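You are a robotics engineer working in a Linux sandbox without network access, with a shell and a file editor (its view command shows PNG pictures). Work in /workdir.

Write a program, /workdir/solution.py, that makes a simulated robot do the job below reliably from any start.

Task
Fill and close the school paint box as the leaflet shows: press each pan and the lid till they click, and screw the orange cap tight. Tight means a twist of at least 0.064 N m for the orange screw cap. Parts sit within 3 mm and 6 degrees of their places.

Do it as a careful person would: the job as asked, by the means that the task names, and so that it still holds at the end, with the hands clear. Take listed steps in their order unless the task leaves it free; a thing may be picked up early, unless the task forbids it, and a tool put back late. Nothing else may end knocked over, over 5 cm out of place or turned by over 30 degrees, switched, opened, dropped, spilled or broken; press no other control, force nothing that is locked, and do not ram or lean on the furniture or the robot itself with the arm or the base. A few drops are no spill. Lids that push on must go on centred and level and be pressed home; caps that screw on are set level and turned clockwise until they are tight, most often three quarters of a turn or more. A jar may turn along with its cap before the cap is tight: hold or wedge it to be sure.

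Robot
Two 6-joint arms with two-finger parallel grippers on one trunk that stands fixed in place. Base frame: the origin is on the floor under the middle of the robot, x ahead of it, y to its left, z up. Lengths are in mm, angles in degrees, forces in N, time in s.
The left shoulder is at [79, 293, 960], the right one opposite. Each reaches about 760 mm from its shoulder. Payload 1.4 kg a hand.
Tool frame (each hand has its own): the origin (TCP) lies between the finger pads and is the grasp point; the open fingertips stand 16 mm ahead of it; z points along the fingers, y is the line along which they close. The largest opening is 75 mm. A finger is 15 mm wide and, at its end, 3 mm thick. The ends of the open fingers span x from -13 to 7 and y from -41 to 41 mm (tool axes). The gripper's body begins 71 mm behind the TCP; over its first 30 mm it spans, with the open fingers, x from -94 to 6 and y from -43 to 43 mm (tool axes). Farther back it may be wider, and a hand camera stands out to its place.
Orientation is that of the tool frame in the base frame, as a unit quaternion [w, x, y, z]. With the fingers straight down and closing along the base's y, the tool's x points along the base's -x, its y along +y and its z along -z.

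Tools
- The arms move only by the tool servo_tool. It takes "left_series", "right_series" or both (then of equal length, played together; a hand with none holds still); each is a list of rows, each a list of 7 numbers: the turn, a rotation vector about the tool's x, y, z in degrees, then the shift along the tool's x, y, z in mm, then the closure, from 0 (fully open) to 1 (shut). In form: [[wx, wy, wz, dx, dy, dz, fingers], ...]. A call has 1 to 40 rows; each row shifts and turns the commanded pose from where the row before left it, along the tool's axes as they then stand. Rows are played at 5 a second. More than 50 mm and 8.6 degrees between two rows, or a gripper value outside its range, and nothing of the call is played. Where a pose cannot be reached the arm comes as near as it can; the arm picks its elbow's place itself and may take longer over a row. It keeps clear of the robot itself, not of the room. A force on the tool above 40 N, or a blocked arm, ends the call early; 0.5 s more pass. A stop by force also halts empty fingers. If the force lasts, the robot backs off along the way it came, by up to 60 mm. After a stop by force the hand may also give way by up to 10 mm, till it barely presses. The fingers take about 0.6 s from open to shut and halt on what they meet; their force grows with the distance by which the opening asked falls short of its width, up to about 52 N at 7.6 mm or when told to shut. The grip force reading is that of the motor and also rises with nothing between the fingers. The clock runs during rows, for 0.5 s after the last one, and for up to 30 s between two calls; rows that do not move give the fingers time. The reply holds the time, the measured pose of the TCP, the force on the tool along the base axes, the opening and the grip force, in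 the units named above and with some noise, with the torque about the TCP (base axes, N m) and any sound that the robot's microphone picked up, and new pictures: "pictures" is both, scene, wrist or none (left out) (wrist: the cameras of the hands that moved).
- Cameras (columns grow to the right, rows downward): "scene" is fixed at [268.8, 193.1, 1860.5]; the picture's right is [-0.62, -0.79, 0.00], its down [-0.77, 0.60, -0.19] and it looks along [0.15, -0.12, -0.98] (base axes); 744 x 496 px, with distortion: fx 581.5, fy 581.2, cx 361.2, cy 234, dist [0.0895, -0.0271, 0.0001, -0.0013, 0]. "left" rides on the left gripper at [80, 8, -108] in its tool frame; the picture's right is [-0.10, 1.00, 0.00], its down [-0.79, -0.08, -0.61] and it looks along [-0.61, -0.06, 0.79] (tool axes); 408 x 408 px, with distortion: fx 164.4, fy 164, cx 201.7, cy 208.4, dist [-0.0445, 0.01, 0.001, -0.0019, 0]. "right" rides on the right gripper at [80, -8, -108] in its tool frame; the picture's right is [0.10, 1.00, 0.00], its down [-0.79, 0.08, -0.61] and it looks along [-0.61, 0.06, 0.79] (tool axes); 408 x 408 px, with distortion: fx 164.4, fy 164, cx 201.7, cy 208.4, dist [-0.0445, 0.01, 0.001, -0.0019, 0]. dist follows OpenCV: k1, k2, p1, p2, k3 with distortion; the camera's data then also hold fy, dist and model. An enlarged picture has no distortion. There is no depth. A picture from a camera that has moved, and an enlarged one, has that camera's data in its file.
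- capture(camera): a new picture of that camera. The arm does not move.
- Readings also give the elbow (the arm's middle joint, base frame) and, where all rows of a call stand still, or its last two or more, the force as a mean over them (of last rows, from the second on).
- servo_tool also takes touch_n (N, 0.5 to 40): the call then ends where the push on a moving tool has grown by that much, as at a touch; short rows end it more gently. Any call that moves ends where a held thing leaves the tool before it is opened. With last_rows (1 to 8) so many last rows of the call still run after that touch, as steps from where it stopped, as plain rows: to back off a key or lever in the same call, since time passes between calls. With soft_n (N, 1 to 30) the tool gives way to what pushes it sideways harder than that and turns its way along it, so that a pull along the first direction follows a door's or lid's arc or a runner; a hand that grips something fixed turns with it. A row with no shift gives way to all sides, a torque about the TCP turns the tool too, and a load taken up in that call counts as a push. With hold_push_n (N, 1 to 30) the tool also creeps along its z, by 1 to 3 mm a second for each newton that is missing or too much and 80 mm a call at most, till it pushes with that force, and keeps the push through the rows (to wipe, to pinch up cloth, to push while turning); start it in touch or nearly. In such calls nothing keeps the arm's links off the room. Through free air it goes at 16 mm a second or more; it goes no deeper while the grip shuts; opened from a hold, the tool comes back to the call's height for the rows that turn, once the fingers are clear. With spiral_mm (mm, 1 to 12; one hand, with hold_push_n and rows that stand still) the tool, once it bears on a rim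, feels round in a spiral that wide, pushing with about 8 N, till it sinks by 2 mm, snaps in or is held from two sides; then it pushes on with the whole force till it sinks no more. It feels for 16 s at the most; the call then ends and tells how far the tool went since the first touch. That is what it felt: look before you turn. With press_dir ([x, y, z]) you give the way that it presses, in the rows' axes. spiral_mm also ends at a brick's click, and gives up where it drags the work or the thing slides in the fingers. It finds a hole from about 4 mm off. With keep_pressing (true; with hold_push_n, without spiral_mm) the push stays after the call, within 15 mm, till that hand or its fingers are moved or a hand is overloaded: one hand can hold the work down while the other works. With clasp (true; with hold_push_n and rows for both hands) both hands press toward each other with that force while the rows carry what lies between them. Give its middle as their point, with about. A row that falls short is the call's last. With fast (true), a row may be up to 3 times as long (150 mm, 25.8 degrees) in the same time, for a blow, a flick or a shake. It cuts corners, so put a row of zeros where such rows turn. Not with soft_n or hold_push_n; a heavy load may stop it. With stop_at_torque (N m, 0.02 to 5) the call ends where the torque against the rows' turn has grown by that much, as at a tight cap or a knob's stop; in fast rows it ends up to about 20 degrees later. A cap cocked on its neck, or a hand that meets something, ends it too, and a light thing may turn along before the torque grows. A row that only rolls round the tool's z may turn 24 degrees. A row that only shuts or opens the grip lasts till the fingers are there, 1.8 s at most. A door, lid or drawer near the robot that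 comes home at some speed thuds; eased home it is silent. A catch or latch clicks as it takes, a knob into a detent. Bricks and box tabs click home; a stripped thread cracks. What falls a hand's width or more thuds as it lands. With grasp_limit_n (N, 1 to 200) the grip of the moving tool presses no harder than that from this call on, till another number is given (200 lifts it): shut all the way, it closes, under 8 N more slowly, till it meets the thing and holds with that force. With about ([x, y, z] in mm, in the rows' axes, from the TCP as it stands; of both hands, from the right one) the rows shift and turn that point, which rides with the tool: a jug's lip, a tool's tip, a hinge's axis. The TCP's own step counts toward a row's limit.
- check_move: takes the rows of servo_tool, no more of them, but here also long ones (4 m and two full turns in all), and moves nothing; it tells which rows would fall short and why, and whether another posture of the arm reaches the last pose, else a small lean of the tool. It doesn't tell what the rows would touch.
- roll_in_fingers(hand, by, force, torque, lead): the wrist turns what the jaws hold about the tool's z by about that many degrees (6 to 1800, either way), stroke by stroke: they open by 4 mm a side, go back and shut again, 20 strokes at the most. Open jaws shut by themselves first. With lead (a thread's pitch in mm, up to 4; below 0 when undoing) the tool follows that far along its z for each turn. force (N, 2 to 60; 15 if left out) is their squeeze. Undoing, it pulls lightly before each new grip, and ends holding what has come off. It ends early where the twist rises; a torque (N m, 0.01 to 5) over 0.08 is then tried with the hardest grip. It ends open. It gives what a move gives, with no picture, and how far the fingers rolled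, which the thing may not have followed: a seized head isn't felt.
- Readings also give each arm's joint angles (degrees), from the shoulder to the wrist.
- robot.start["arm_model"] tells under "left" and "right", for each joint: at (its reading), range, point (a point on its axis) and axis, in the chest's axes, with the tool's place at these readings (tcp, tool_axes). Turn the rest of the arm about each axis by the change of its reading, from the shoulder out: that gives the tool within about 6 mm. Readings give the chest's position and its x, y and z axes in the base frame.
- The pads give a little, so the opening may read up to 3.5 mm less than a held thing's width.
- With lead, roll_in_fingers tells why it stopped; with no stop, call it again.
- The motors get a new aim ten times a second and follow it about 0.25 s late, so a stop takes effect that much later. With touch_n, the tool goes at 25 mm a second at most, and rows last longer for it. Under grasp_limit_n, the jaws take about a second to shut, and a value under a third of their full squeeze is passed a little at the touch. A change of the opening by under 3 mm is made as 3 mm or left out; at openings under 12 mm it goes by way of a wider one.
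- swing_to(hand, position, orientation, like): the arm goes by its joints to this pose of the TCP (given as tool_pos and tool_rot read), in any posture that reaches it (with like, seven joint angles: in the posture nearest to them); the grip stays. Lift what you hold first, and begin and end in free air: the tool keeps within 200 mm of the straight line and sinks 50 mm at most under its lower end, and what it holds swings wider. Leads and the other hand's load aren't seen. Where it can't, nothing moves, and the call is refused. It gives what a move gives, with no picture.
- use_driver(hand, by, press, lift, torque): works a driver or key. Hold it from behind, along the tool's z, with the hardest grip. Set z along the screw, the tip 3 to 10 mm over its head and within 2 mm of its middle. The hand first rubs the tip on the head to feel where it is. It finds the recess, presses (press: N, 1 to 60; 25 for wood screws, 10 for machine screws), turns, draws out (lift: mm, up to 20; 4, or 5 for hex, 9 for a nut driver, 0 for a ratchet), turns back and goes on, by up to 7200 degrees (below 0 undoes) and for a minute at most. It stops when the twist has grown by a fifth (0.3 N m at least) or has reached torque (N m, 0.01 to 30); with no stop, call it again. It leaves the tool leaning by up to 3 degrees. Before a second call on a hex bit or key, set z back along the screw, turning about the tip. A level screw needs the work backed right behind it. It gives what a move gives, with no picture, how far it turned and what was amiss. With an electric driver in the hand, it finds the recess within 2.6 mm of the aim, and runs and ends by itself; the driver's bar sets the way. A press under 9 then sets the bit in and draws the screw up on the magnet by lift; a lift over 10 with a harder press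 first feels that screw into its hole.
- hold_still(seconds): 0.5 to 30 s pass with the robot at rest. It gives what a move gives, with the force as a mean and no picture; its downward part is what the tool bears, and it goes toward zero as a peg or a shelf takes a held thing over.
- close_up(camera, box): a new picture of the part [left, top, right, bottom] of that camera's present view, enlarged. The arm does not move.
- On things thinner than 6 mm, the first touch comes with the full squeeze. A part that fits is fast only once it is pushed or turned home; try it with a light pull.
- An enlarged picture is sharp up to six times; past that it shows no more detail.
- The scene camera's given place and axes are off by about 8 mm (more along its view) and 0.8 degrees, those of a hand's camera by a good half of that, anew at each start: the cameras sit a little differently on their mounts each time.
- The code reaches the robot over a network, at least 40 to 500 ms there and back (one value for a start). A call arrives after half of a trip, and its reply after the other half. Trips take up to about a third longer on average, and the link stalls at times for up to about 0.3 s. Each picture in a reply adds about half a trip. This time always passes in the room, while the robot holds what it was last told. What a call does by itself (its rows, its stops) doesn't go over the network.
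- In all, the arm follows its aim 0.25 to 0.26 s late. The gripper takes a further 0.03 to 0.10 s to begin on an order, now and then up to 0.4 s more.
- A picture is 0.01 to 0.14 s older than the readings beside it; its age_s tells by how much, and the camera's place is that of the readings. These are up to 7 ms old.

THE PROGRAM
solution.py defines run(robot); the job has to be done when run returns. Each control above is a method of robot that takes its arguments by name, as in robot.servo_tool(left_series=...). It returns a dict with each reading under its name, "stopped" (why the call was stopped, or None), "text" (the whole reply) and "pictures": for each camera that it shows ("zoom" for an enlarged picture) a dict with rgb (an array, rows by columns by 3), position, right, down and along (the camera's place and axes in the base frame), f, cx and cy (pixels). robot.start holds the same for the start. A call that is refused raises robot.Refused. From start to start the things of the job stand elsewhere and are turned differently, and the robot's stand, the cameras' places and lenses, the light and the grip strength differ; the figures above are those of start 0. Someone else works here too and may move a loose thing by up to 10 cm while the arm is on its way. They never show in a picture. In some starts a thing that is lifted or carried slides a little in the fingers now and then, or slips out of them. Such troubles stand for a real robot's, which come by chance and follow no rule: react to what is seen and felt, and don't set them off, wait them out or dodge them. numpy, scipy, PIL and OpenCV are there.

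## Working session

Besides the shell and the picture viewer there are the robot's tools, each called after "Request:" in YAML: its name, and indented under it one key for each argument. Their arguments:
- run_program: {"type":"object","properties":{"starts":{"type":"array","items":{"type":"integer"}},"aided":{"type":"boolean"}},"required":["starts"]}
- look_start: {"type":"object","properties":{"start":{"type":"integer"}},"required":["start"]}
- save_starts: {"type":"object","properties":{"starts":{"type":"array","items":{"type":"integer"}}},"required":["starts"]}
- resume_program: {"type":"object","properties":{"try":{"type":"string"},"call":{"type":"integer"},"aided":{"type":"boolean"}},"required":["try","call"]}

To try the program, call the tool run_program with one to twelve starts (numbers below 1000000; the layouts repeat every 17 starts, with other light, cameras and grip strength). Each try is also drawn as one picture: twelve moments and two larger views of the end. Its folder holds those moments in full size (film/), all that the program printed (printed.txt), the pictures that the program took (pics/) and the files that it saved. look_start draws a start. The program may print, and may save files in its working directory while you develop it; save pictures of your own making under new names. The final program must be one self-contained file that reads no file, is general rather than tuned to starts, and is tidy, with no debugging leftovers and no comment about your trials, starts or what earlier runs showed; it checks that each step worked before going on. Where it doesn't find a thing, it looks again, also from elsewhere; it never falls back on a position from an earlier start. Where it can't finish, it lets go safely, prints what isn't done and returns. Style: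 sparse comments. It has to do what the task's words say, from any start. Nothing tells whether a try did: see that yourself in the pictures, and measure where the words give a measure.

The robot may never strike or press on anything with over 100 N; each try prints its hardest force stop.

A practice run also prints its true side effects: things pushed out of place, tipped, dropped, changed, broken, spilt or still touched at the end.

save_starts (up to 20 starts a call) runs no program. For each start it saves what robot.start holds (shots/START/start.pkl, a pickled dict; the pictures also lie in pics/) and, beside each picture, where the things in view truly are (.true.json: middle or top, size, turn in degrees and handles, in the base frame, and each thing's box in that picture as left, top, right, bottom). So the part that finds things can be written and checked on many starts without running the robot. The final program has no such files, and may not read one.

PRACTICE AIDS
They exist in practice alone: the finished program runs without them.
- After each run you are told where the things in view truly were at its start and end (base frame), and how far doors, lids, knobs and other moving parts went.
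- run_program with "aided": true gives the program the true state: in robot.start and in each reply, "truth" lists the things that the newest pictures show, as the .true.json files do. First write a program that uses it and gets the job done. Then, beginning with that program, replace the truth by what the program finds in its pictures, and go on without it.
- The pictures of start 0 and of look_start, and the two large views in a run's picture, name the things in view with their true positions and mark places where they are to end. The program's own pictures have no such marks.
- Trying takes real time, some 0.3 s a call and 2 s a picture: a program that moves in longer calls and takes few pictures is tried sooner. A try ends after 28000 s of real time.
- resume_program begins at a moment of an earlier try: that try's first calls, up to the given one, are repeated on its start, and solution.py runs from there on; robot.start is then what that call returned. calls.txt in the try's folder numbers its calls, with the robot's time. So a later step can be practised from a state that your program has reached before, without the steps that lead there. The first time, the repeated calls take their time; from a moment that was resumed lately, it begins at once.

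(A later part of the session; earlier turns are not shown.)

```bash
cd /workdir && cat src/58_plan.py src/60_bench.py
```

```text
# ---------------------------------------------------------------- planning transfers

TRANSFER = 3.5  # the cost of picking a part up once more


def slant(tools):
    """The cost of fitting a part in with the hand leaning, when the camera sees the box at a flat angle."""
    return (np.arccos(np.clip(-tools[..., 2, 2], -1, 1)) / (30 * DEG)) ** 3


def free_spots(terrain, shape, near, most=14):
    """Places on the board with room to put a part down, beginning with those nearest to a point."""
    room = int(norm(np.sort(shape.half)[1:])) + 7
    spots = grid(BOARD[0] + room, BOARD[1] - room, 0, 6.0).reshape(-1, 3)
    spots = spots[terrain.widened(room).at(spots) < 1]
    spots, kept = spots[np.argsort(norm(spots - near))], []
    while len(spots) and len(kept) < most:
        kept.append(spots[0])
        spots = spots[norm(spots - spots[0]) > 35 + 4 * len(kept)]
    return np.reshape(kept, (-1, 3))


class Plan:
    """The cheapest chain of transfers that takes a part to its goal.

    On the way the part may be put down on the board, to be turned over or taken up by the other hand.
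    togo holds the cost that remains from each free spot and way of resting there.
    """

    def __init__(self, arms, terrain, shape, goal):
        self.arms, self.shape, self.grasps = arms, shape, grasps_of(shape)
        self.terrain, self.roomy, self.goals = terrain, terrain.widened(3), goal @ pose(shape.turns)
        self.spots = free_spots(terrain, shape, apply(inv(arms[0].cal.box), [(430, 0, 752)])[0])
        grasps, turns = self.grasps, facing(YAWS[:, None], TILTS)
        tools = self.goals[:, None] @ grasps.tools
        self.finish = np.array([(strain(arm, tools, grasps.widths, terrain, (1, 7), 2) + slant(tools)).min(0) for arm in arms])
        tools = pose(turns, self.spots[:, None, None] + 16 * Z - turns @ NIP)
        hands = np.array([strain(arm, tools, grasps.widths.max(), self.roomy, (10, 16), 6) for arm in arms], np.float32)
        stances = hands[..., grasps.tilt] + grasps.stance_costs
        self.togo = np.full((len(self.spots), len(RESTS)), np.inf, np.float32)
        for _ in range(4):
            self.onward = self.best_for_grasps((stances + self.togo[:, grasps.rests]).min((1, 2), initial=np.inf))
            held = np.minimum(self.finish, self.onward) + grasps.costs + TRANSFER
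            taken = (stances[..., grasps.level] + held[:, None, None, grasps.grasp[grasps.level]]).min(0)
            for togo, costs in zip(self.togo, taken):
                np.minimum.at(togo, grasps.rests[:, grasps.level].ravel(), costs.ravel().astype(np.float32))

    def best_for_grasps(self, costs):
        best = np.full(self.finish.shape, np.inf)
        for row, values in zip(best, costs):
            np.minimum.at(row, self.grasps.grasp, values.astype(float))
        return best

    def first_grasp(self, place, direct=True, shun=()):
        """The arm to begin with, the part's pose as that grasp counts it, and the grasp's number."""
        grasps, places = self.grasps, place @ pose(self.shape.turns)
        tools = places[:, None] @ grasps.tools
        costs = np.array([strain(arm, tools, grasps.widths, self.roomy, (0, 7, 14)) for arm in self.arms])
        costs += ((np.minimum(self.finish, self.onward) if direct else self.onward) + grasps.costs)[:, None]
        for arm, failed in shun:
            costs[self.arms.index(arm)] += 0.5 + 2.5 * np.exp(-(norm(tools[..., :3, :3] - failed[:3, :3]).max(-1) / 0.4) ** 2)
        side, turn, grasp = np.unravel_index(costs.argmin(), costs.shape)
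        self.cost = costs.min()
        if not np.isfinite(self.cost):
            raise Failure(f"no hand can take the {self.shape.name} to its place")
        return self.arms[side], places[turn], grasp

    def to_goal(self, arm, hold, width):
        """The cost of taking the held part to its goal, and its pose there."""
        tools = self.goals @ inv(hold)
        costs = strain(arm, pose(None, Z) @ tools, width, self.terrain, (0, 7), -3) + slant(tools)
        return costs.min(), self.goals[costs.argmin()]

    def to_spot(self, part):
        """The cost of going on by way of the board, and the held part's pose as it is put down there."""
        arm, hold, width = part.holder, part.hold, part.width
        closing = hold[1, :3]
        turns = RESTS[:, None] @ rot(closing, np.arange(-45, 46, TURN_STEP) * DEG)
        face, fall, _ = settling(self.shape, turns[..., 2, :])
        rest, lean = np.nonzero((face == np.arange(len(RESTS))[:, None] % 6) & np.isfinite(fall) & (abs(turns @ closing)[..., 2] < 0.3))
        turns = turns[rest, lean]
        heights = -(turns[:, 2] @ np.concatenate(self.shape.hulls).T).min(1)
        places = pose(turns, self.spots[:, None] + heights[:, None] * Z)
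        costs = strain(arm, places @ inv(hold), width, self.roomy, (0, 10, 16), 2) + fall[rest, lean]
        costs += np.minimum(self.togo[:, self.grasps.kinds[rest]], 99)
        if not np.isfinite(costs).any():
            return np.inf, part.pose
        return costs.min(), places[np.unravel_index(costs.argmin(), costs.shape)]


# ---------------------------------------------------------------- the bench and what is on it

IN_FRONT = (500.0, 40.0, 752.0)  # the middle of the table area in which the box is looked for


class Part:
    """A loose part: where it lies, or which arm holds it and how, and the colours seen of its paint."""

    def __init__(self, shape, place):
        self.shape, self.pose = shape, place
        self.holder, self.width, self.home, self.paints = None, 0.0, False, []
        self.hold, self.first_hold, self.views = None, None, []

    @property
    def spot(self):
        return self.pose[:3, 3]

    def cover(self, terrain):
        for hull in self.shape.hulls:
            terrain.add(apply(self.pose, hull))

    def unlikeness(self, other):
        return norm(np.median(self.paints, 0) - np.median(other.paints, 0)) if self.paints and other.paints else 0.3

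    def note_paint(self, view, place):
        paint = paint_seen(view, place) if self.shape is PAN else None
        if paint is not None:
            self.paints.append(paint)


class Bench:
    """Both arms, and what is known of the things in front of them."""

    def __init__(self, robot):
        self.robot, self.parts = robot, []
        self.arms = [Arm(robot, hand, pose(None, IN_FRONT)) for hand in HANDS]
        self.fixed = furniture(pose(None, IN_FRONT))
        self.ceiling = 60.0  # how high things that are not yet found may stand

    def terrain(self, without=None):
        terrain = self.fixed.copy()
        for part in self.parts:
            if part is not without and part.holder is None:
                part.cover(terrain)
        return terrain

    def airspace(self):
        terrain = self.terrain().widened(10)
        return Terrain(np.maximum(terrain.height, self.ceiling)) if self.missing() else terrain

    def held(self):
        return next((part for part in self.parts if part.holder), None)

    def missing(self):
        have = collections.Counter(part.shape for part in self.parts)
        return list((collections.Counter(step.shape for step in STEPS) - have).elements())

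    def park(self, arm):
        side = SIDE[arm.hand]
        if not arm.parked:
            arm.travel(inv(arm.cal.box) @ pose(facing(side * 50, 10), (245, side * 520, 930)), self.airspace(), opening=OPEN)
        arm.parked = True

    def use(self, arm):
        for other in self.arms:
            if other is not arm:
                self.park(other)
        arm.parked = False
        return arm

    def nearest_arm(self, point):
        return self.arms[int(apply(self.arms[0].cal.box, [point])[0, 1] < 0)]

    def go_and_see(self, arm, point, distance, earlier=(), lean=-Z):
        """Takes the arm to where it sees the point, steeply and unlike the earlier lines of sight."""
        terrain, options = self.airspace(), []
        for scale, slant in itertools.product((1, 1.3, 1.7), (20, 5)):
            tools, sight, way = arm.vantages(point, scale * distance, terrain, slant)
            cost = 3 * (1 - sight @ lean) + way / 300 + 1.2 * (scale - 1) + (slant < 20) * 0.1
            for before in earlier:
                cost += 2 * np.exp(-(norm(sight - before) / 0.4) ** 2)
            options += zip(cost, tools, sight)
        if not options:
            raise Failure("there is no place to look from")
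        _, tool, sight = min(options, key=lambda option: option[0])
        self.use(arm).travel(tool, terrain, opening=OPEN)
        return sight

    def landmarks(self, view):
        """The edges of the box and of the pans that have clicked into it, as far as no part hides them."""
        pans = [part for part in self.parts if part.home and part.shape is PAN]
        frames = BOX_EDGES
        for pan in pans:
            frames = frames[(abs(frames.points - pan.spot)[:, :2] > np.divide(PAN_SLOT, 2) + 0.5).any(1)]
        cakes = [PAN.edges(view, pan.pose).placed(pan.pose) for pan in pans]
        edges = Edges.join([frames] + [cake[cake.points[:, 2] > 17.5][::2] for cake in cakes])
        for part in self.parts:
            place = view.tool @ part.hold if part.holder is view.arm else part.pose
            if norm(place[:2, 3]) < 220:
                edges = edges[~part.shape.hides(place, view.eye, edges.points + 0.7 * unit(view.eye - edges.points))]
        return edges

    def sight_box(self, arm, middle=None, radius=0.0, learn=True):
        """A picture of the box or a part of it, with the camera's pose corrected by it if view.sure."""
        view = arm.look(corners((-62, -110, 10), (62, 110, 10)), 5) if middle is None else arm.look(middle, radius)
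        view.sure = arm.find_box(view, self.landmarks(view), learn)
        return view

    def locate_box(self):
        earlier = []
        for arm, shift in zip(self.arms * 3, (0, 0, 150, -150, 300, -300)):
            earlier.append(self.go_and_see(arm, shift * Y, 380, earlier))
            wide = arm.look(shift * Y, 260)
            for guess in box_guesses(wide, 200 + abs(shift), 3.0):
                close = arm.look(apply(guess, corners((-62, -110, 10), (62, 110, 10))), 25)
                fit = Fit(lambda *_: BOX_EDGES, [close], guess, sigmas(15, 4), (10, 8, 6, 4, 2, 1, 1))
                if fit.share > 0.75 and fit.support > 100:
                    box = pose(None, IN_FRONT + fit.pose[:3, 3] * (1, 1, 0))
                    for each in self.arms:
                        each.cal.box = box
                    self.fixed = furniture(box)
                    return
        raise Failure("the box was not found")

    def start_up(self):
        for arm in self.arms:
            self.park(arm)
            arm.find_fingers()
        self.locate_box()
        for arm in self.arms:
            earlier = []
            for distance in (260, 200, 380, 200, 260):
                earlier.append(self.go_and_see(arm, 0 * X, distance, earlier))
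                self.sight_box(arm)
            if len(arm.cal.sightings) < 3:
                raise Failure(f"the {arm.hand} camera does not make out the box")

    def two_views(self, point, distance, radius):
        arm, earlier, views = self.nearest_arm(point), [], []
        for _ in range(2):
            earlier.append(self.go_and_see(arm, point, distance, earlier))
            views.append(arm.look(point, radius))
        return views

    def add(self, shape, views, fit):
        """Takes a part into the list, unless it is there already."""
        if any(norm(part.spot - fit.pose[:3, 3]) < 12 for part in self.parts):
            return
        part = Part(shape, fit.pose)
        for k, view in enumerate(views):
            part.note_paint(view, fit.seen_by(view, k))
        if shape not in self.missing():
            twins = [other for other in self.parts if other.shape is shape and not other.home]
            if not twins:
                return
            self.parts.remove(min(twins, key=part.unlikeness))
        self.parts.append(part)

    def inspect(self, point):
        views = self.two_views(point, 210, 42)
        found = identify(views, point)
        if found:
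            self.add(found[0], views, found[1])

    def explained(self, point):
        """Whether a known part, or the box, accounts for edges around this point."""
        inside = [abs(apply(inv(part.pose), [point])[0]) < part.shape.half + 9 for part in self.parts]
        return (abs(point[:2]) < BOX_HALF + 12).all() or any(flags.all() for flags in inside)

    def scan(self, points, least=0.35, earlier=()):
        """Looks at the table around these points, and inspects what it finds there until no part is missing."""
        tiles = []
        for point in points:
            arm = self.nearest_arm(point)
            self.go_and_see(arm, point, 300, earlier)
            if norm(point) < 300:
                self.sight_box(arm)
            tiles.append((arm.look(point, 125), point))
        for view, _ in tiles:
            view.cam = view.arm.cal.camera(view.q)
        for shape in STREAKS:
            streaks = [streak(view, point, 150, *STREAKS[shape][:2]) for view, point in tiles if shape in self.missing()]
            for length, place in sorted(streaks, key=lambda found: -found[0])[:3]:
                if length and shape in self.missing():
                    radius = norm(shape.half) + 15
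                    views = self.two_views(place[:3, 3], 2 * radius, radius)
                    fit = fit_long(shape, views, place[:3, 3])
                    if fit and fit.share > 0.55:
                        self.add(shape, views, fit)
        spots = [(score * (0.6 if point[0] < -232 else 1), point) for view, middle in tiles
                 for score, point in enclosed_spots(view, middle, 150) if -260 < point[0] < 165]
        queue = []
        for score, point in sorted(spots, key=lambda spot: -spot[0]):
            if score > least and not self.explained(point) and all(norm(point - other) > 24 for other in queue):
                queue.append(point)
        count = len(self.missing())
        for point in sorted(queue[:count], key=lambda p: p[1]) + queue[count:count + 8]:
            if any(shape in SKETCHES for shape in self.missing()) and not self.explained(point):
                self.inspect(point)

    def survey(self):
        """Searches the whole table, each time from other places, until all parts are found."""
        for shift, least, earlier in ((0, 0.35, ()), (75, 0.25, [-Z]), (-40, 0.2, [unit(X - Z)])):
            if self.missing():
                rows = [y + shift for y in (380, 230, 80, -80, -230, -380)] + [-455] * (shift > 0)
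                self.scan([np.array([x, y, 0.0]) for y in rows for x in (-145, 40)], least, earlier)
        if self.missing():
            raise Failure("not found: " + ", ".join(shape.name for shape in self.missing()))
        self.ceiling = 30.0

    def look_again(self, part):
        """Finds a part anew that is not, or may not be, as it was last seen."""
        self.parts = [other for other in self.parts if other is not part]
        point = part.spot * (1, 1, 0) + 6 * Z
        if part.shape in SKETCHES:
            self.inspect(point)
        for offsets in ([0 * X], [90 * Y, -90 * Y]):
            if self.missing():
                self.scan([point + offset for offset in offsets])
        self.survey()

    def part_for(self, step):
        """The part that a step asks for. Pans are told apart by matching all their colours at once."""
        parts = [part for part in self.parts if part.shape is step.shape and not part.home]
        if step.shape is not PAN:
            return parts[0]
        names = list(PAINTS)[-len(parts):]
        costs = [[norm(np.median(part.paints, 0) - PAINTS[name]) ** 2 if part.paints else 0 for part in parts] for name in names]
        return parts[linear_sum_assignment(costs)[1][0]]
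```

```bash
cd /workdir && cat src/70_job.py; cat dev/dbg.py dev/z8.py dev/build.py
```

```text
# ---------------------------------------------------------------- the job

HOVER = 3.0  # how far above the rim of its place a part is lined up
TAPS = [0.62 * np.sqrt(k) * rot(Z, 2.4 * k) @ X for k in (0, *range(18))]  # where it is aimed on each further try


def widest_opening(tool, width, terrain, gaps):
    """The widest of the openings, each a gap more than the width, at which the fingers meet nothing new."""
    room = [terrain.clearance(apply(tool, hand_points(width + extra))) for extra in (0, *gaps)]
    fitting = itertools.takewhile(lambda k: room[k + 1] > min(room[0] - 1, 0), range(len(gaps)))
    return min(width + gaps[max(fitting, default=0)], OPEN)


def is_in_place(place, step):
    shape, miss = step.shape, place[:3, 3] - step.goal[:3, 3]
    if shape in (CAP, BRUSH):
        angle = np.arccos(min(place[:3, 2] @ step.goal[:3, 2], 1))
    else:
        angle = angle_between(place[:3, :3], step.goal[:3, :3], shape.turns)
    return norm(miss[:2]) < 3 and -5 < miss[2] < 2.5 and angle < min(6 * DEG, 3 / shape.half.max())


class Job:
    def __init__(self, robot):
        self.bench, self.done = Bench(robot), []

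    def carry_out(self):
        self.bench.start_up()
        self.bench.survey()
        for step in STEPS:
            self.fit_in(step)
            self.done.append(step)

    def fit_in(self, step):
        """Moves the step's part, one transfer at a time, until it is home."""
        bench, failed, part, troubled = self.bench, [], None, False
        for _ in range(14):
            try:
                if troubled:
                    self.recover(part)
                part, troubled = bench.held() or bench.part_for(step), False
                if part.holder or step.shape in CLICKING or not is_in_place(part.pose, step):
                    self.transfer(part, step, failed)
                elif step.shape is CAP:
                    self.tighten(part)
                else:
                    part.pose, part.home = step.goal, True
                if part.home:
                    return
            except Setback:
                troubled = True
        raise Failure(f"the {step.name} does not go in")

    def transfer(self, part, step, failed):
        """Takes a part to its goal, or else to a spot on the board from which that is easier."""
        plan = self.plan_for(part, step)
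        if not part.holder and not self.take(part, plan, step, failed):
            return
        direct, goal = plan.to_goal(part.holder, part.hold, part.width)
        known = part is self.bench.part_for(step) and (part.shape is not PAN or part.paints)
        if not (known and direct <= min(plan.to_spot(part)[0], 99) and self.insert(part, plan, step, goal)):
            self.put_down(part, plan)

    def plan_for(self, part, step):
        for arm in self.bench.arms:
            arm.cal.unpin()
        return Plan(self.bench.arms, self.bench.terrain(part), part.shape, step.goal)

    def recover(self, part):
        for arm in self.bench.arms:
            if not arm.parked:
                if part.holder is arm and arm.opening < part.width - 7:
                    part.holder, part.pose = None, arm.tool @ part.hold
                if part.holder is not arm and arm.asked == 0:
                    arm.let_go(min(max(arm.opening + 6, 20), OPEN))
                arm.slide(raised(arm.tool, 35), pace=12, may_stop=True)
        if not part.holder:
            self.bench.look_again(part)

    @staticmethod
    def find(arm, part, place, first=False):
        """The pose in which the arm's camera sees a part that is expected at a place."""
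        corners_, spread = apply(place, part.shape.corners), sigmas((4, 4, 2.5), (2, 2, 5))
        view = arm.look(corners_, 12 if first else 6)
        fit = track(part.shape, view, place, spread, Z)
        if first and fit.share < 0.65:
            view = arm.look(corners_, 30)
            fit = track(part.shape, view, place, 1.5 * spread, Z, reach=25)
        stranger = Part(part.shape, fit.pose)
        stranger.note_paint(view, fit.pose)
        if fit.share < 0.5 or (norm(gap(place, fit.pose)[:3]) > 10 and part.unlikeness(stranger) > 0.3):
            raise Setback("the part is not where it was")
        part.paints += stranger.paints
        return fit.pose

    def take(self, part, plan, step, failed):
        """Picks a part up. Returns False if, seen from close by, it lies so that another grasp is needed."""
        arm, place, number = plan.first_grasp(part.pose, part.shape is not PAN or bool(part.paints), failed)
        grasp, part.width = plan.grasps.tools[number], plan.grasps.widths[number]
        failed.append((arm, place @ grasp))
        opening = widest_opening(place @ grasp, part.width, plan.roomy, (7, 10, 14))
        self.bench.use(arm).travel(backed(place @ grasp, 32), self.bench.airspace(), opening=opening)
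        expected, place = place, self.find(arm, part, place, True)
        if norm(gap(expected, place)[3:]) > 12 * DEG or arm.room(place @ grasp)[1] < -4:
            part.pose = place
            return False
        for height in (12, 0, 0):
            if norm(gap(arm.tool, place @ grasp)[:3]) < 1.2:
                break
            arm.slide(backed(place @ grasp, height), pace=10 if height else 4)
            arm.settle(1.0)
            place = self.find(arm, part, place)
        arm.grip(0, grasp_limit_n=step.grip)
        if abs(arm.opening - part.width + 1.5) > 4.5:
            arm.let_go(opening)
            raise Setback("the fingers missed the part")
        part.pose, part.holder, part.views = place, arm, []
        part.hold = part.first_hold = moved(inv(grasp), gap(inv(grasp), inv(arm.tool) @ place) * (1, 0, 1, 0, 1, 0))
        arm.slide(raised(arm.cal.tool(arm.goal), 30), pace=12)
        self.check_hold(part)
        failed.pop()
        return True

    def check_hold(self, part):
        """Measures how the part sits between the fingers, from all pictures since it last slid.

        The pictures tell little of its distance, so it is taken to slide only up or down.
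        """
        arm, model = part.holder, unhidden(part.shape, self.bench.terrain())
        if arm.opening < part.width - 7:
            raise Setback("the part has slipped out")
        view = arm.look(apply(arm.tool @ part.hold, part.shape.corners), 7)
        view.cam, view.frame = arm.cal.mount(), view.tool
        across = np.r_[np.cross(Y, unit(part.hold[:3, 3] - view.eye)), 0, 0, 0]
        spread = np.diag(sigmas(0.4, (0.7, 2.5, 0.7)) ** 2) + np.outer(across, across)
        steady = Fit(model, [view], part.hold, spread, (1.5, 1, 0.7))
        if steady.share < 0.8:
            down = np.r_[view.tool[2, :3] * (4, 0, 4), 0, 0, 0]
            loose = spread + np.outer(down, down) + np.diag(sigmas(0, (0, 8, 0)) ** 2)
            slid = track(part.shape, view, part.hold, loose, Y, model)
            if slid.share > 0.6 and slid.merit > steady.merit + 0.2 * steady.count:
                part.hold, part.first_hold, part.views = slid.pose, slid.pose, []
        part.views = part.views[-3:] + [view]
        part.hold = Fit(model, part.views, part.hold, spread, (1.5, 1, 0.7), part.first_hold).pose

    def bring(self, part, place):
        carried = apply(part.hold, part.shape.rim)
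        part.holder.travel(place @ inv(part.hold), self.bench.airspace(), carried, above=20)
        self.check_hold(part)

    def release(self, part, terrain, gaps):
        """Lets go and rises in stages, opening wider as the room allows, so that nothing is lifted along."""
        arm = part.holder
        part.pose, part.holder = arm.tool @ part.hold, None
        arm.let_go(widest_opening(arm.tool, part.width, terrain, gaps))
        for height in (5, 7, 20):
            wedged = arm.opening > arm.asked + 1.5
            wider = widest_opening(arm.tool, part.width, terrain, (*gaps, 20))
            arm.rise(height, opening=max(wider, arm.opening + 4 if wedged else arm.asked))

    def put_down(self, part, plan):
        arm = part.holder
        arm.cal.unpin()
        place = plan.to_spot(part)[1]
        self.bring(part, raised(place, 24))
        arm.slide(raised(place, 3) @ inv(part.hold), pace=6)
        arm.touch_down()
        self.release(part, plan.roomy, (7, 10, 16))
        part.pose = raised(part.pose, place[2, 3] - part.spot[2])
        if np.sort(abs(part.pose[2, :3]))[1] > 0.12:
            self.bench.look_again(part)

    def sight(self, arm, place, radius, learn=False):
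        """A picture of the box around a place, which also pins the arm's calibration to it."""
        view = self.bench.sight_box(arm, place[:3, 3], radius, learn)
        if view.sure:
            arm.cal.pin(view.q, view.cam)
        return view

    def offset(self, part, place):
        """The step from where the held part is seen to be to the given pose."""
        self.check_hold(part)
        return gap(self.sight(part.holder, place, max(75, norm(part.shape.half))).tool @ part.hold, place)

    def insert(self, part, plan, step, goal):
        """Sets the held part into its place, presses it if it has to click, and lets go. Returns whether it went in."""
        arm, aims = part.holder, iter(TAPS)
        self.bring(part, raised(goal, 28))
        if not self.sight(arm, goal, 110, True).sure:
            self.sight(arm, goal, 170, True)
        for _ in range(3):
            if not np.isfinite(plan.to_goal(arm, part.hold, part.width)[0]):
                break
            self.line_up(part, raised(goal, step.depth + HOVER))
            clicks = arm.clicks
            if self.feel_in(part, goal, step.depth, itertools.islice(aims, 6)):
                part.home = part.shape in CLICKING and (arm.clicks > clicks or arm.press(goal[:3, 3], (7, 13, 16, 19, 22, 25)))
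                if part.home or part.shape not in CLICKING:
                    self.release(part, plan.terrain, (3.5, 5, 7, 10))
                    part.pose = goal if part.home else self.find_in_box(arm, part, goal)
                    return True
            arm.slide(raised(arm.tool, step.depth + 12), pace=6)
            self.check_hold(part)
        return False

    def line_up(self, part, place):
        arm = part.holder
        arm.slide(raised(place, 10) @ inv(part.hold), raised(place, -2) @ inv(part.hold), pace=2.5)
        for _ in range(4):
            miss = self.offset(part, place)
            if abs(miss[:2]).max() < 0.6 and abs(miss[2]) < 2 and abs(miss[3:]).max() * norm(part.shape.half) < 0.8:
                break
            arm.nudge(0.8 * carry_over(place[:3, 3], arm.tool[:3, 3]) @ miss)
            arm.dip(8)

    def feel_in(self, part, goal, depth, aims):
        """Sets the part down lightly, again and again and aiming anew each time, until it sinks past the rim."""
        arm, floor = part.holder, -0.55 * depth
        arm.dip(0, HOVER + depth + 3)
        for aim in aims:
            miss = self.offset(part, goal)
            if miss[2] > floor and norm(miss[:2]) < 3:
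                return True
            floor = min(floor, max(miss[2], -depth - 2) + 0.6 * depth)
            # The part rests on the rim, so its height shows how far off its distance from the camera is.
            sight = unit(goal[:3, 3] - arm.cal.camera(arm.q)[:3, 3])
            miss[:3] += aim - sight * np.clip(miss[2] + depth, -1.5, 1.5) * sight[2] / (sight[2] ** 2 + 0.4)
            arm.nudge(0.8 * carry_over(goal[:3, 3], arm.tool[:3, 3]) @ (miss * (1, 1, 0, 0, 0, 1)))
            arm.dip(depth + 10)
        miss = self.offset(part, goal)
        return miss[2] > floor and norm(miss[:2]) < 3

    def find_in_box(self, arm, part, place):
        self.sight(arm, place, max(75, norm(part.shape.half)))
        view = arm.look(apply(place, part.shape.corners), 8)
        fit = track(part.shape, view, place, sigmas(2, 4), Z, unhidden(part.shape, self.bench.terrain(part)))
        if fit.share < 0.5:
            raise Setback("the part is not in its place")
        return fit.pose

    def stroke_for(self, cap):
        """The arm and the tool poses, in clockwise order, with which the cap can be turned farthest at a time."""
        grasps, terrain, options = grasps_of(CAP), self.bench.terrain(cap).widened(1), []
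        angles = -np.arange(48) * TURN_STEP * DEG
        tools = pose(rot(Z, angles), cap.spot - 2 * Z)[:, None] @ grasps.tools
        for arm in self.bench.arms:
            costs = strain(arm, tools, grasps.widths, terrain, (0, 9, 12), 2) + grasps.costs
            worst = costs
            for length in range(1, 19):
                worst = np.maximum(worst, np.roll(costs, -length, 0))
                first, grasp = np.unravel_index(worst.argmin(), worst.shape)
                options.append((worst.min() + 16 / length, arm, np.roll(tools[:, grasp], -first, 0)[:length + 1]))
        cost, arm, stroke = min(options, key=lambda option: option[0])
        if not np.isfinite(cost):
            raise Failure("no hand can turn the cap")
        return arm, pose(None, 2 * Z - cap.spot) @ stroke

    def tighten(self, cap):
        """Turns the cap stroke by stroke, with a light push, until it has sunk and resists."""
        arm, stroke = self.stroke_for(cap)
        opening, turned, stops = 2 * CAP.half[0] + 9, 0.0, 0
        self.bench.use(arm).travel(pose(None, cap.spot + 25 * Z) @ stroke[0], self.bench.airspace(), opening=opening)
        cap.pose = pose(None, self.find_in_box(arm, cap, cap.pose)[:3, 3])
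        while stops < 2:
            if turned > 1100 * DEG:
                raise Failure("the cap does not get tight")
            for _ in range(3):
                if norm(gap(arm.tool, cap.pose @ stroke[0])[:3]) < 1.2:
                    break
                arm.slide(cap.pose @ stroke[0], pace=6)
                arm.settle()
                fit = track(CAP, arm.look(apply(cap.pose, CAP.corners), 8), cap.pose, sigmas((3, 3, 1.5), 1), Z)
                if fit.share > 0.5:
                    cap.pose = pose(None, fit.pose[:3, 3])
            arm.grip(0, grasp_limit_n=20)
            start, commands = arm.tool, []
            for arm.goal in arm.cal.joints(cap.pose @ stroke)[0]:
                commands.append(arm.goal + arm.trim + arm.load(-3 * Z, cap.spot))
            arm.play(commands[:1] * 2)
            stop = arm.play(commands[1:] + commands[-1:] * 2, may_stop=True, stop_at_torque=0.16)
            angle = -gap(start, arm.tool)[5]
            turned, stops = turned + angle, stops + 1 if stop else 0
            cap.pose = raised(cap.pose, arm.tool[2, 3] - start[2, 3])
            arm.let_go(opening)
            back = stroke[:max(round(angle / (TURN_STEP * DEG)), 1)][::-1]
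            arm.follow(arm.cal.joints(cap.pose @ back)[0])
        arm.rise(32)
        cap.pose, cap.home = self.find_in_box(arm, cap, cap.pose), True

    def stand_clear(self):
        """Puts down whatever is still held, and takes the arms away."""
        troubles, part = (Failure, Setback, self.bench.robot.Refused), self.bench.held()
        if part:
            with contextlib.suppress(*troubles):
                self.put_down(part, self.plan_for(part, STEPS[len(self.done)]))
        for arm in self.bench.arms:
            if arm.asked == 0:
                with contextlib.suppress(*troubles):
                    arm.touch_down()
                    arm.let_go(min(arm.opening + 8, OPEN))
            with contextlib.suppress(*troubles):
                self.bench.park(arm)


def run(robot):
    job = Job(robot)
    try:
        job.carry_out()
    except (Failure, Setback, robot.Refused) as reason:
        print(f"Stopped: {reason}. Not done:", ", ".join(step.name for step in STEPS[len(job.done):]))
    job.stand_clear()
import pickle,time,inspect as _insp,traceback
np.set_printoptions(precision=1,suppress=True,linewidth=200)
LOG=[]; OUT=open('trace.txt','w',buffering=1); JOB=[None]; CALLS=[0]; BRIEF=[]
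def dg(s): return np.r_[s[:3],s[3:]/DEG]
def now(): return max(a.reply['time'] for a in JOB[0].bench.arms) if JOB[0] else 0
def P(*a): print(f'[{now():.0f}|{len(LOG)-1}]',*a,file=OUT)
def B(*a): P('**',*a); BRIEF.append(f'[{now():.0f}] '+' '.join(map(str,a)))
def tl(T): return round(np.arccos(np.clip(-T[2,2],-1,1))/DEG)
def wrap(owner,name,before=None,after=None):
    f=getattr(owner,name) if not isinstance(owner,dict) else owner[name]
    def g(*a,**k):
        if before: before(*a,**k)
        r=f(*a,**k)
        if after: after(r,*a,**k)
        return r
    if isinstance(owner,dict): owner[name]=g
    else: setattr(owner,name,g)
def callers():
    f=_insp.currentframe(); o=[]
    while f:
        if f.f_code.co_name not in('g','callers','<lambda>','_look','_play','_sb'): o.append(f.f_code.co_name)
        f=f.f_back
    return o
def _v(r,self,pic,cam): self.jpg=cv2.imencode('.jpg',pic['rgb'][...,::-1],[1,95,cv2.IMWRITE_JPEG_SAMPLING_FACTOR,cv2.IMWRITE_JPEG_SAMPLING_FACTOR_444])[1]
wrap(View,'__init__',after=_v)
def _look(v,self,*a,**k):
    v.log=dict(tag='<'.join(callers()[:2]),jpg=v.jpg,bgr=True,f=v.f,centre=v.centre,cam=v.cam,tool=v.tool,opening=v.opening,hand=self.hand,q=v.q,time=self.reply['time'],truth=self.truth); LOG.append(v.log)
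wrap(Arm,'look',after=_look)
def _track(f,shape,v,place,*a,**k):
    if 'check_hold' in v.log['tag']: P('   slid?',round(f.share,2),f.count,dg(gap(place,f.pose))); return
    v.log.update(uv=v.pixels(shape.edges(v,f.pose).placed(f.pose).points)[0].astype('f4'),share=f.share,shape=shape.name,start=place,pose=f.pose,fcam=v.cam)
    P('   track',v.log['tag'],round(f.share,2),f.count,dg(gap(place,f.pose)),'open',v.opening)
wrap(globals(),'track',after=_track)
def _ch0(s,part,*a): part.was=part.hold
def _ch(r,s,part,*a):
    v=part.views[-1]; m=unhidden(part.shape,s.bench.terrain()); f=Fit(m,[v],part.hold,sigmas(.001,.001),(.7,))
    v.log.update(uv=v.pixels(m(v,part.hold).placed(part.hold).points)[0].astype('f4'),share=f.share,shape=part.shape.name,start=part.was,pose=part.hold,first=part.first_hold,fcam=v.cam)
    P('   hold',v.log['tag'][11:],round(f.share,2),f.count,len(part.views),dg(gap(part.was,part.hold)),'open',v.opening)
wrap(Job,'check_hold',before=_ch0,after=_ch)
TRUTH={}
def _listen(r,s,reply):
    for t in reply.get('truth') or []: TRUTH[t['name']]=t
    s.truth=reply.get('truth')
wrap(Arm,'listen',after=_listen)
def _box(ok,self,v,edges,learn=True):
    v.log.update(uv=v.pixels(edges.points)[0].astype('f4'),share=v.fit.share,ok=ok,learn=learn,fcam=v.cam,info=v.fit.info)
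    P('   box',self.hand[0],ok,round(v.fit.share,2),v.fit.count,dg(gap(np.eye(4),v.fit.pose)))
wrap(Arm,'find_box',after=_box)
def _id(r,views,point):
    for k,v in enumerate(views):
        v.log.update(spot=point)
        if r: T=r[1].seen_by(v,k); v.log.update(uv=v.pixels(r[0].edges(v,T).placed(T).points)[0].astype('f4'),share=r[1].share,shape=r[0].name,pose=r[1].pose)
    P('  identify',point,r and (r[0].name,round(r[1].share,2),r[1].pose[:3,3],180-tl(r[1].pose)))
wrap(globals(),'identify',after=_id)
def _note(r,self,reply):
    ex=[l[:110] for l in reply['text'].split('\n') if l and not l.startswith(('time','left_','right_','chest','left joints','right joints'))]
    if JOB[0] and (reply.get('stopped') or any('heard' in e or 'reach' in e for e in ex)): (P if all('snap' in e or 'torque' in e for e in ex) else B)('  !!',self.hand,callers()[2:5],ex)
wrap(Arm,'note',after=_note)
def FM(a): return np.array(a.reply[a.hand+'_wrist_force']),np.array(a.reply[a.hand+'_moment'])*100
wrap(Job,'__init__',after=lambda r,s,robot:JOB.__setitem__(0,s))
STEP=[0]
wrap(Job,'fit_in',before=lambda s,step:(STEP.__setitem__(0,step.name),P('=====',step.name,'cpu',round(time.process_time()))))
wrap(Plan,'first_grasp',after=lambda r,s,place,*a:P('plan',r[0].hand,'at',place[:3,3],'w',s.grasps.widths[r[2]],'tilt',tl(r[1]@s.grasps.tools[r[2]]),'cost',round(s.cost,1),'g',s.grasps.tools[r[2]][:3,3]))
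wrap(Job,'take',after=lambda r,s,part,*a:B('replan') if not r else P(' taken',part.holder.opening,'paint',part.paints and (np.median(part.paints,0)*100).round()))
wrap(Job,'bring',before=lambda s,part,place:P(' bring',callers()[0],place[:3,3],'tilt',tl(place@inv(part.hold)),'up',place[2,:3]))
wrap(Job,'insert',after=lambda r,s,part,plan,step,goal:(P if r else B)(' inserted',step.name,r,dg(gap(goal,part.pose))))
def _off(r,s,part,place,*a,**k):
    LOG[-1].update(part=moved(place,-r),hold=part.hold,vtool=LOG[-1].get('fcam',LOG[-1]['cam'])@inv(part.holder.cal.mount()),step=STEP[0]); P('  offset',callers()[1],dg(r),'F',FM(part.holder)[0])
wrap(Job,'offset',after=_off)
wrap(Arm,'press',after=lambda r,a,*x:P('  pressed clicks',a.clicks,*FM(a)))
wrap(Arm,'let_go',before=lambda a,o:P('  let_go',o,*FM(a),'at',a.tool[:3,3],'yaw',round(np.arctan2(-a.tool[0,1],a.tool[1,1])/DEG),'w',a.opening))
wrap(Bench,'look_again',before=lambda s,part:P(' look_again',part.shape.name,part.spot))
wrap(Bench,'scan',before=lambda s,pts,*a:P(' scan',len(pts),[x.name for x in s.missing()]))
wrap(Job,'stroke_for',after=lambda r,s,cap:P(' stroke',r[0].hand,len(r[1]),tl(r[1][0]),r[1][0][:3,3]))
def _sb(self,*a): Exception.__init__(self,*a); B('SETBACK',STEP[0],str(a[0])[:60],*callers()[1:4])
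Setback.__init__=_sb
def save(**kw): pickle.dump(LOG,open('log.pkl','wb'))
_run=run
def run(robot):
    try: _run(robot)
    except Exception: B(traceback.format_exc()[-700:])
    finally:
        save(); print('\n'.join(BRIEF[:8])); print('done',len(JOB[0].done),'cpu',round(time.process_time()),'clicks',sum(a.clicks for a in JOB[0].bench.arms))
def _sv(r,b):
    if not hasattr(b,'dumped'):
        b.dumped=1; pickle.dump(dict(parts=[(p.shape.name,p.pose,p.paints) for p in b.parts],cal=[(a.cal.box,a.cal.seat,a.cal.values) for a in b.arms]),open('parts.pkl','wb'))
wrap(Bench,'survey',after=_sv)
def carry_out(self):
    self.bench.start_up(); self.bench.survey()
    for step in STEPS[:3]+STEPS[12:]:
        try: self.fit_in(step); self.done.append(step)
        except Failure as e:
            B('FAILED',step.name,e)
            p=self.bench.held()
            if p: self.put_down(p,self.plan_for(p,step))
Job.carry_out=carry_out
import glob,sys
s=''.join(open(f).read() for f in sorted(glob.glob('/workdir/src/[0-9]*.py')))
for f in sys.argv[1:]: s+='\n\n'+open(f).read()
open('/workdir/solution.py','w').write(s); compile(s,'solution.py','exec'); print(len(s.split('\n')),'lines')
```

```bash
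cd /workdir && cp -r src src_bak_025 && ls runs | tail -13 && grep -n "=====\|\*\*" runs/025_start31/trace.txt | cut -c1-220 && sed -n '/===== lid/,$p' runs/025_start31/trace.txt | cut -c1-170 | head -70
```

```text
024_start4
025_start17
025_start18
025_start2
025_start21
025_start22
025_start24
025_start27
025_start29
025_start30
025_start31
025_start32
025_start37
36:[242|69] ===== white pan cpu 23
72:[328|91] **   !! left ['follow', 'press', 'insert'] ['stops so far: 1', 'stopped in row 3 (left hand): the arm was blocked (hand on something outside); the commanded pose is now the m']
93:[350|102] **   !! left ['follow', 'press', 'insert'] ['heard: snap', 'stops so far: 1']
96:[353|102] **   !! left ['grip', 'let_go', 'release'] ["left hand out of reach, approached as far as the arm can: row 1 (row 1: the arm can't take that pose from this", 'stops so far: 1']
98:[356|102] ===== yellow pan cpu 27
139:[466|127] **   !! left ['follow', 'press', 'insert'] ['heard: snap', 'stops so far: 1']
143:[472|127] ===== orange pan cpu 30
163:[507|140] **   !! left ['follow', 'press', 'insert'] ['heard: snap', 'stops so far: 1']
167:[514|140] ===== water well cpu 31
214:[597|165] ===== cap cpu 35
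270:[787|203] **   !! right ['tighten', 'fit_in', 'carry_out'] ['stops so far: 1', 'stopped in row 10 (right hand): the torque grew by the amount asked; the commanded pose is now the measured on']
275:[808|206] **   !! right ['tighten', 'fit_in', 'carry_out'] ['stops so far: 1', 'stopped in row 3 (right hand): the torque grew by the amount asked; the commanded pose is now the measured one']
279:[813|208] ===== brush cpu 38
308:[859|226] ===== eraser cpu 39
337:[894|241] ===== dabber cpu 41
409:[1000|278] **  inserted dabber False [-119.7   47.    -4.4   -3.7    0.3   44.6]
419:[1031|282] ** SETBACK dabber the fingers missed the part transfer fit_in carry_out
475:[1098|313] **  inserted dabber False [-121.8 -116.    -4.5   -1.6    1.3   13.5]
576:[1228|366] **  inserted dabber False [ 2.7  3.2  6.3 -9.2  1.7 -1.7]
588:[1272|372] ** SETBACK dabber the fingers missed the part transfer fit_in carry_out
629:[1339|394] ** replan
635:[1366|398] ** SETBACK dabber the part has slipped out take transfer fit_in
688:[1751|505] ** FAILED dabber not found: dabber
689:[1751|505] ===== lid cpu 137
827:[1917|575] **   !! left ['follow', 'dip', 'feel_in'] ['stops so far: 2', 'stopped in row 17 (left hand): the arm was blocked; the commanded pose is now the measured one']
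828:[1917|575] ** SETBACK lid stopped in row 17 (left hand): the arm was blocked; the comm follow dip feel_in
953:[2054|637] **   !! left ['follow', 'dip', 'feel_in'] ['stops so far: 3, the hardest at 50 N', 'stopped in row 3 (left hand): the force on the tool passed its limit at 50 N (the readings are from after the ']
954:[2054|637] ** SETBACK lid stopped in row 3 (left hand): the force on the tool passed i follow dip feel_in
1079:[2193|699] **   !! left ['follow', 'dip', 'feel_in'] ['heard: snap', 'stops so far: 3, the hardest at 50 N']
[1751|505] ===== lid cpu 137
[1751|505] plan left at [ 42.6 280.1  19.4] w 60.0 tilt 30 cost 1.6 g [-5.7  0.  37.2]
[1757|506]    track find<take 0.64 273 [-0.7  4.7 -1.5  0.1  0.1  0.2] open 75.0
[1757|507]    track find<take 0.64 273 [-0.6  4.7 -1.3  0.1  0.1  0.1] open 75.0
[1763|508]    track find<take 0.62 251 [-0.2 -0.   0.4 -0.1  0.4  0. ] open 75.0
[1766|509]    track find<take 0.61 241 [ 0.3 -0.3 -0.  -0.   0.2 -0. ] open 75.0
[1768|510]    track find<take 0.59 241 [-0.1 -0.8  0.1  0.  -0.1 -0.1] open 75.0
[1771|511]    slid? 0.68 224 [ 0.4 -0.   0.1 -0.   0.1  0. ]
[1771|511]    hold take 0.68 224 1 [ 0.4 -0.   0.1  0.   0.1  0. ] open 59.4
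[1771|511]  taken 59.4 paint []
[1771|511]  bring insert [ 0.  0. 52.] tilt 30 up [0. 0. 1.]
[1775|512]    slid? 0.51 228 [-1.6  0.   1.5 -0.2  0.2 -0.4]
[1775|512]    hold bring 0.4 224 2 [-0.  -0.   0.  -0.1  0.   0. ] open 59.4
[1775|513]    box l True 0.85 655 [ 0.   0.7  0.3  0.1 -0.   0.2]
[1778|514]    slid? 0.61 221 [ 2.5 -0.  -1.5 -0.4  1.2 -0.5]
[1778|514]    hold offset 0.29 224 3 [ 0.  0.  0. -0.  0. -0.] open 59.4
[1778|515]    box l True 0.85 678 [-0.2 -0.3 -0.9  0.  -0.   0.1]
[1778|515]   offset line_up [ 6.6  7.  -4.6  0.6 -1.   0.9] F [ 0.7 -0.3  3.4]
[1782|516]    slid? 0.55 219 [ 3.4 -0.  -2.  -0.1  1.9 -0.3]
[1782|516]    hold offset 0.23 224 4 [ 0. -0.  0. -0.  0.  0.] open 59.4
[1782|517]    box l True 0.83 676 [ 0.2  1.  -0.2  0.1  0.   0.1]
[1782|517]   offset line_up [ 4.9  5.8 -3.3  0.8 -0.7  0.6] F [-0.5 -0.1  3.9]
[1786|518]    slid? 0.52 224 [ 0.7 -0.  -0.1  0.2  3.8 -0.1]
[1786|518]    hold offset 0.26 225 4 [-0.2  0.   0.2 -0.   0.3 -0.1] open 59.4
[1786|519]    box l True 0.83 675 [-0.  -0.2 -0.2 -0.   0.1  0. ]
[1786|519]   offset line_up [ 1.9  3.5 -3.   0.6 -0.6  0.4] F [0.1 0.9 3.6]
[1789|520]    slid? 0.45 227 [ 0.1 -0.   0.4  0.3  4.9 -0. ]
[1789|520]    hold offset 0.22 223 4 [ 0.3 -0.   0.   0.1  1.7  0.1] open 59.4
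[1789|521]    box l True 0.82 677 [ 0.2  0.4 -0.4  0.  -0.   0.1]
[1789|521]   offset line_up [-0.6  3.7 -2.9  0.6 -1.5  0.7] F [ 4.9 -2.9  4.1]
[1796|522]    slid? 0.44 205 [ 0.9 -0.  -0.2  1.1  5.2  1.1]
[1796|522]    hold offset 0.26 224 4 [ 0.2  0.  -0.1  0.   0.8  0. ] open 59.4
[1796|523]    box l True 0.81 670 [-0.5 -0.2 -1.   0.   0.1 -0.1]
[1796|523]   offset feel_in [ -7.4   2.4 -11.8   1.2   0.6  -0.6] F [-2.5  1.9  6. ]
[1800|524]    slid? 0.43 206 [ 0.5 -0.1  0.2  0.6  4.9  0.1]
[1800|524]    hold offset 0.26 224 4 [ 0.2  0.  -0.1  0.1  0.9  0.1] open 59.4
[1800|525]    box l True 0.82 670 [-0.6 -0.6 -0.2 -0.   0.1 -0.1]
[1800|525]   offset feel_in [ -7.2   1.6 -12.    1.9   1.1  -0.8] F [ 0.6 -0.2  6. ]
[1805|526]    slid? 0.43 206 [ 0.8 -0.  -0.2  1.   5.1  0.7]
[1805|526]    hold offset 0.27 225 4 [-0.2 -0.   0.1  0.2  0.4  0.4] open 59.4
[1805|527]    box l True 0.81 662 [-0.8 -1.6  0.1  0.  -0.  -0.2]
[1805|527]   offset feel_in [ -5.8  -0.7 -10.1   2.6   1.7  -0.9] F [ 1.1 -0.7  4. ]
[1810|528]    slid? 0.44 206 [ 0.3 -0.1  0.4  0.5  5.6 -0.4]
[1810|528]    hold offset 0.26 216 4 [-0.1  0.   0.   0.1 -0.2  0.1] open 59.4
[1810|529]    box l True 0.8 667 [-1.  -1.   0.1 -0.1  0.   0. ]
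[1810|529]   offset feel_in [ -3.8  -1.2 -10.1   2.6   2.5   0.4] F [0.7 2.1 3.7]
[1814|530]    slid? 0.43 207 [ 0.3 -0.   0.7  0.4  6.2 -0.7]
[1814|530]    hold offset 0.25 215 4 [-0.1  0.   0.  -0.3 -0.5 -0.2] open 59.4
[1814|531]    box l True 0.8 669 [-0.1 -0.7  0.4 -0.  -0.  -0. ]
[1814|531]   offset feel_in [ -3.6  -0.9 -10.    2.6   3.5   0.2] F [ 4.4 -0.2  4.4]
[1819|532]    slid? 0.44 207 [ 0.7 -0.1  0.6  0.7  7.3 -0.4]
[1819|532]    hold offset 0.24 207 4 [-0.  -0.   0.1 -0.1 -0.  -0.3] open 59.4
[1819|533]    box l True 0.8 669 [-0.  -0.  -0.3 -0.   0.1  0. ]
[1819|533]   offset feel_in [ -4.   -0.6 -10.3   2.6   4.5  -0.2] F [1.6 0.8 4.7]
[1824|534]    slid? 0.4 204 [ 1.1 -0.1  0.4  0.4  7.  -0.8]
[1824|534]    hold offset 0.24 206 4 [ 0.   0.   0.  -0.1  0.3 -0.1] open 59.4
[1824|535]    box l True 0.81 667 [-0.5 -0.3  0.2 -0.   0.  -0. ]
[1824|535]   offset feel_in [ -3.9  -0.8 -10.5   3.    5.3  -0.4] F [ 5.6 -0.9  2.6]
[1827|536]    slid? 0.41 204 [ 0.4 -0.   0.2  0.6  7.8 -0.3]
[1827|536]    hold insert 0.23 224 4 [-0.  -0.  -0.1  0.1  0.  -0.1] open 59.4
[1830|537]    slid? 0.44 206 [ 0.7 -0.   0.3  0.3  7.  -0.5]
[1830|537]    hold offset 0.25 224 4 [-0.1  0.  -0.   0.1 -0.   0.1] open 59.4
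[1830|538]    box l False 0.27 650 [-14.1   0.3   5.1   0.5  -0.1   1.3]
[1830|538]   offset line_up [  0.5  -1.  -12.3   1.7  10.1   0.4] F [ 5.8  0.1 -0.3]
[1834|539]    slid? 0.39 207 [ 0.8 -0.   0.7  0.7  6.9  0.1]
[1834|539]    hold offset 0.24 223 4 [-0.1 -0.  -0.   0.1 -0.3 -0. ] open 59.4
[1834|540]    box l True 0.83 667 [ 1.   0.4  0.1  0.  -0.1 -0.1]
[1834|540]   offset line_up [-1.3  2.3 -5.9 -0.5 -0.9 -1.8] F [0.  1.1 4. ]
[1837|541]    slid? 0.37 206 [ 1.  -0.   1.   0.1  8.3 -0.5]
[1837|541]    hold offset 0.22 224 4 [-0.  -0.  -0.   0.   0.  -0.1] open 59.4
```

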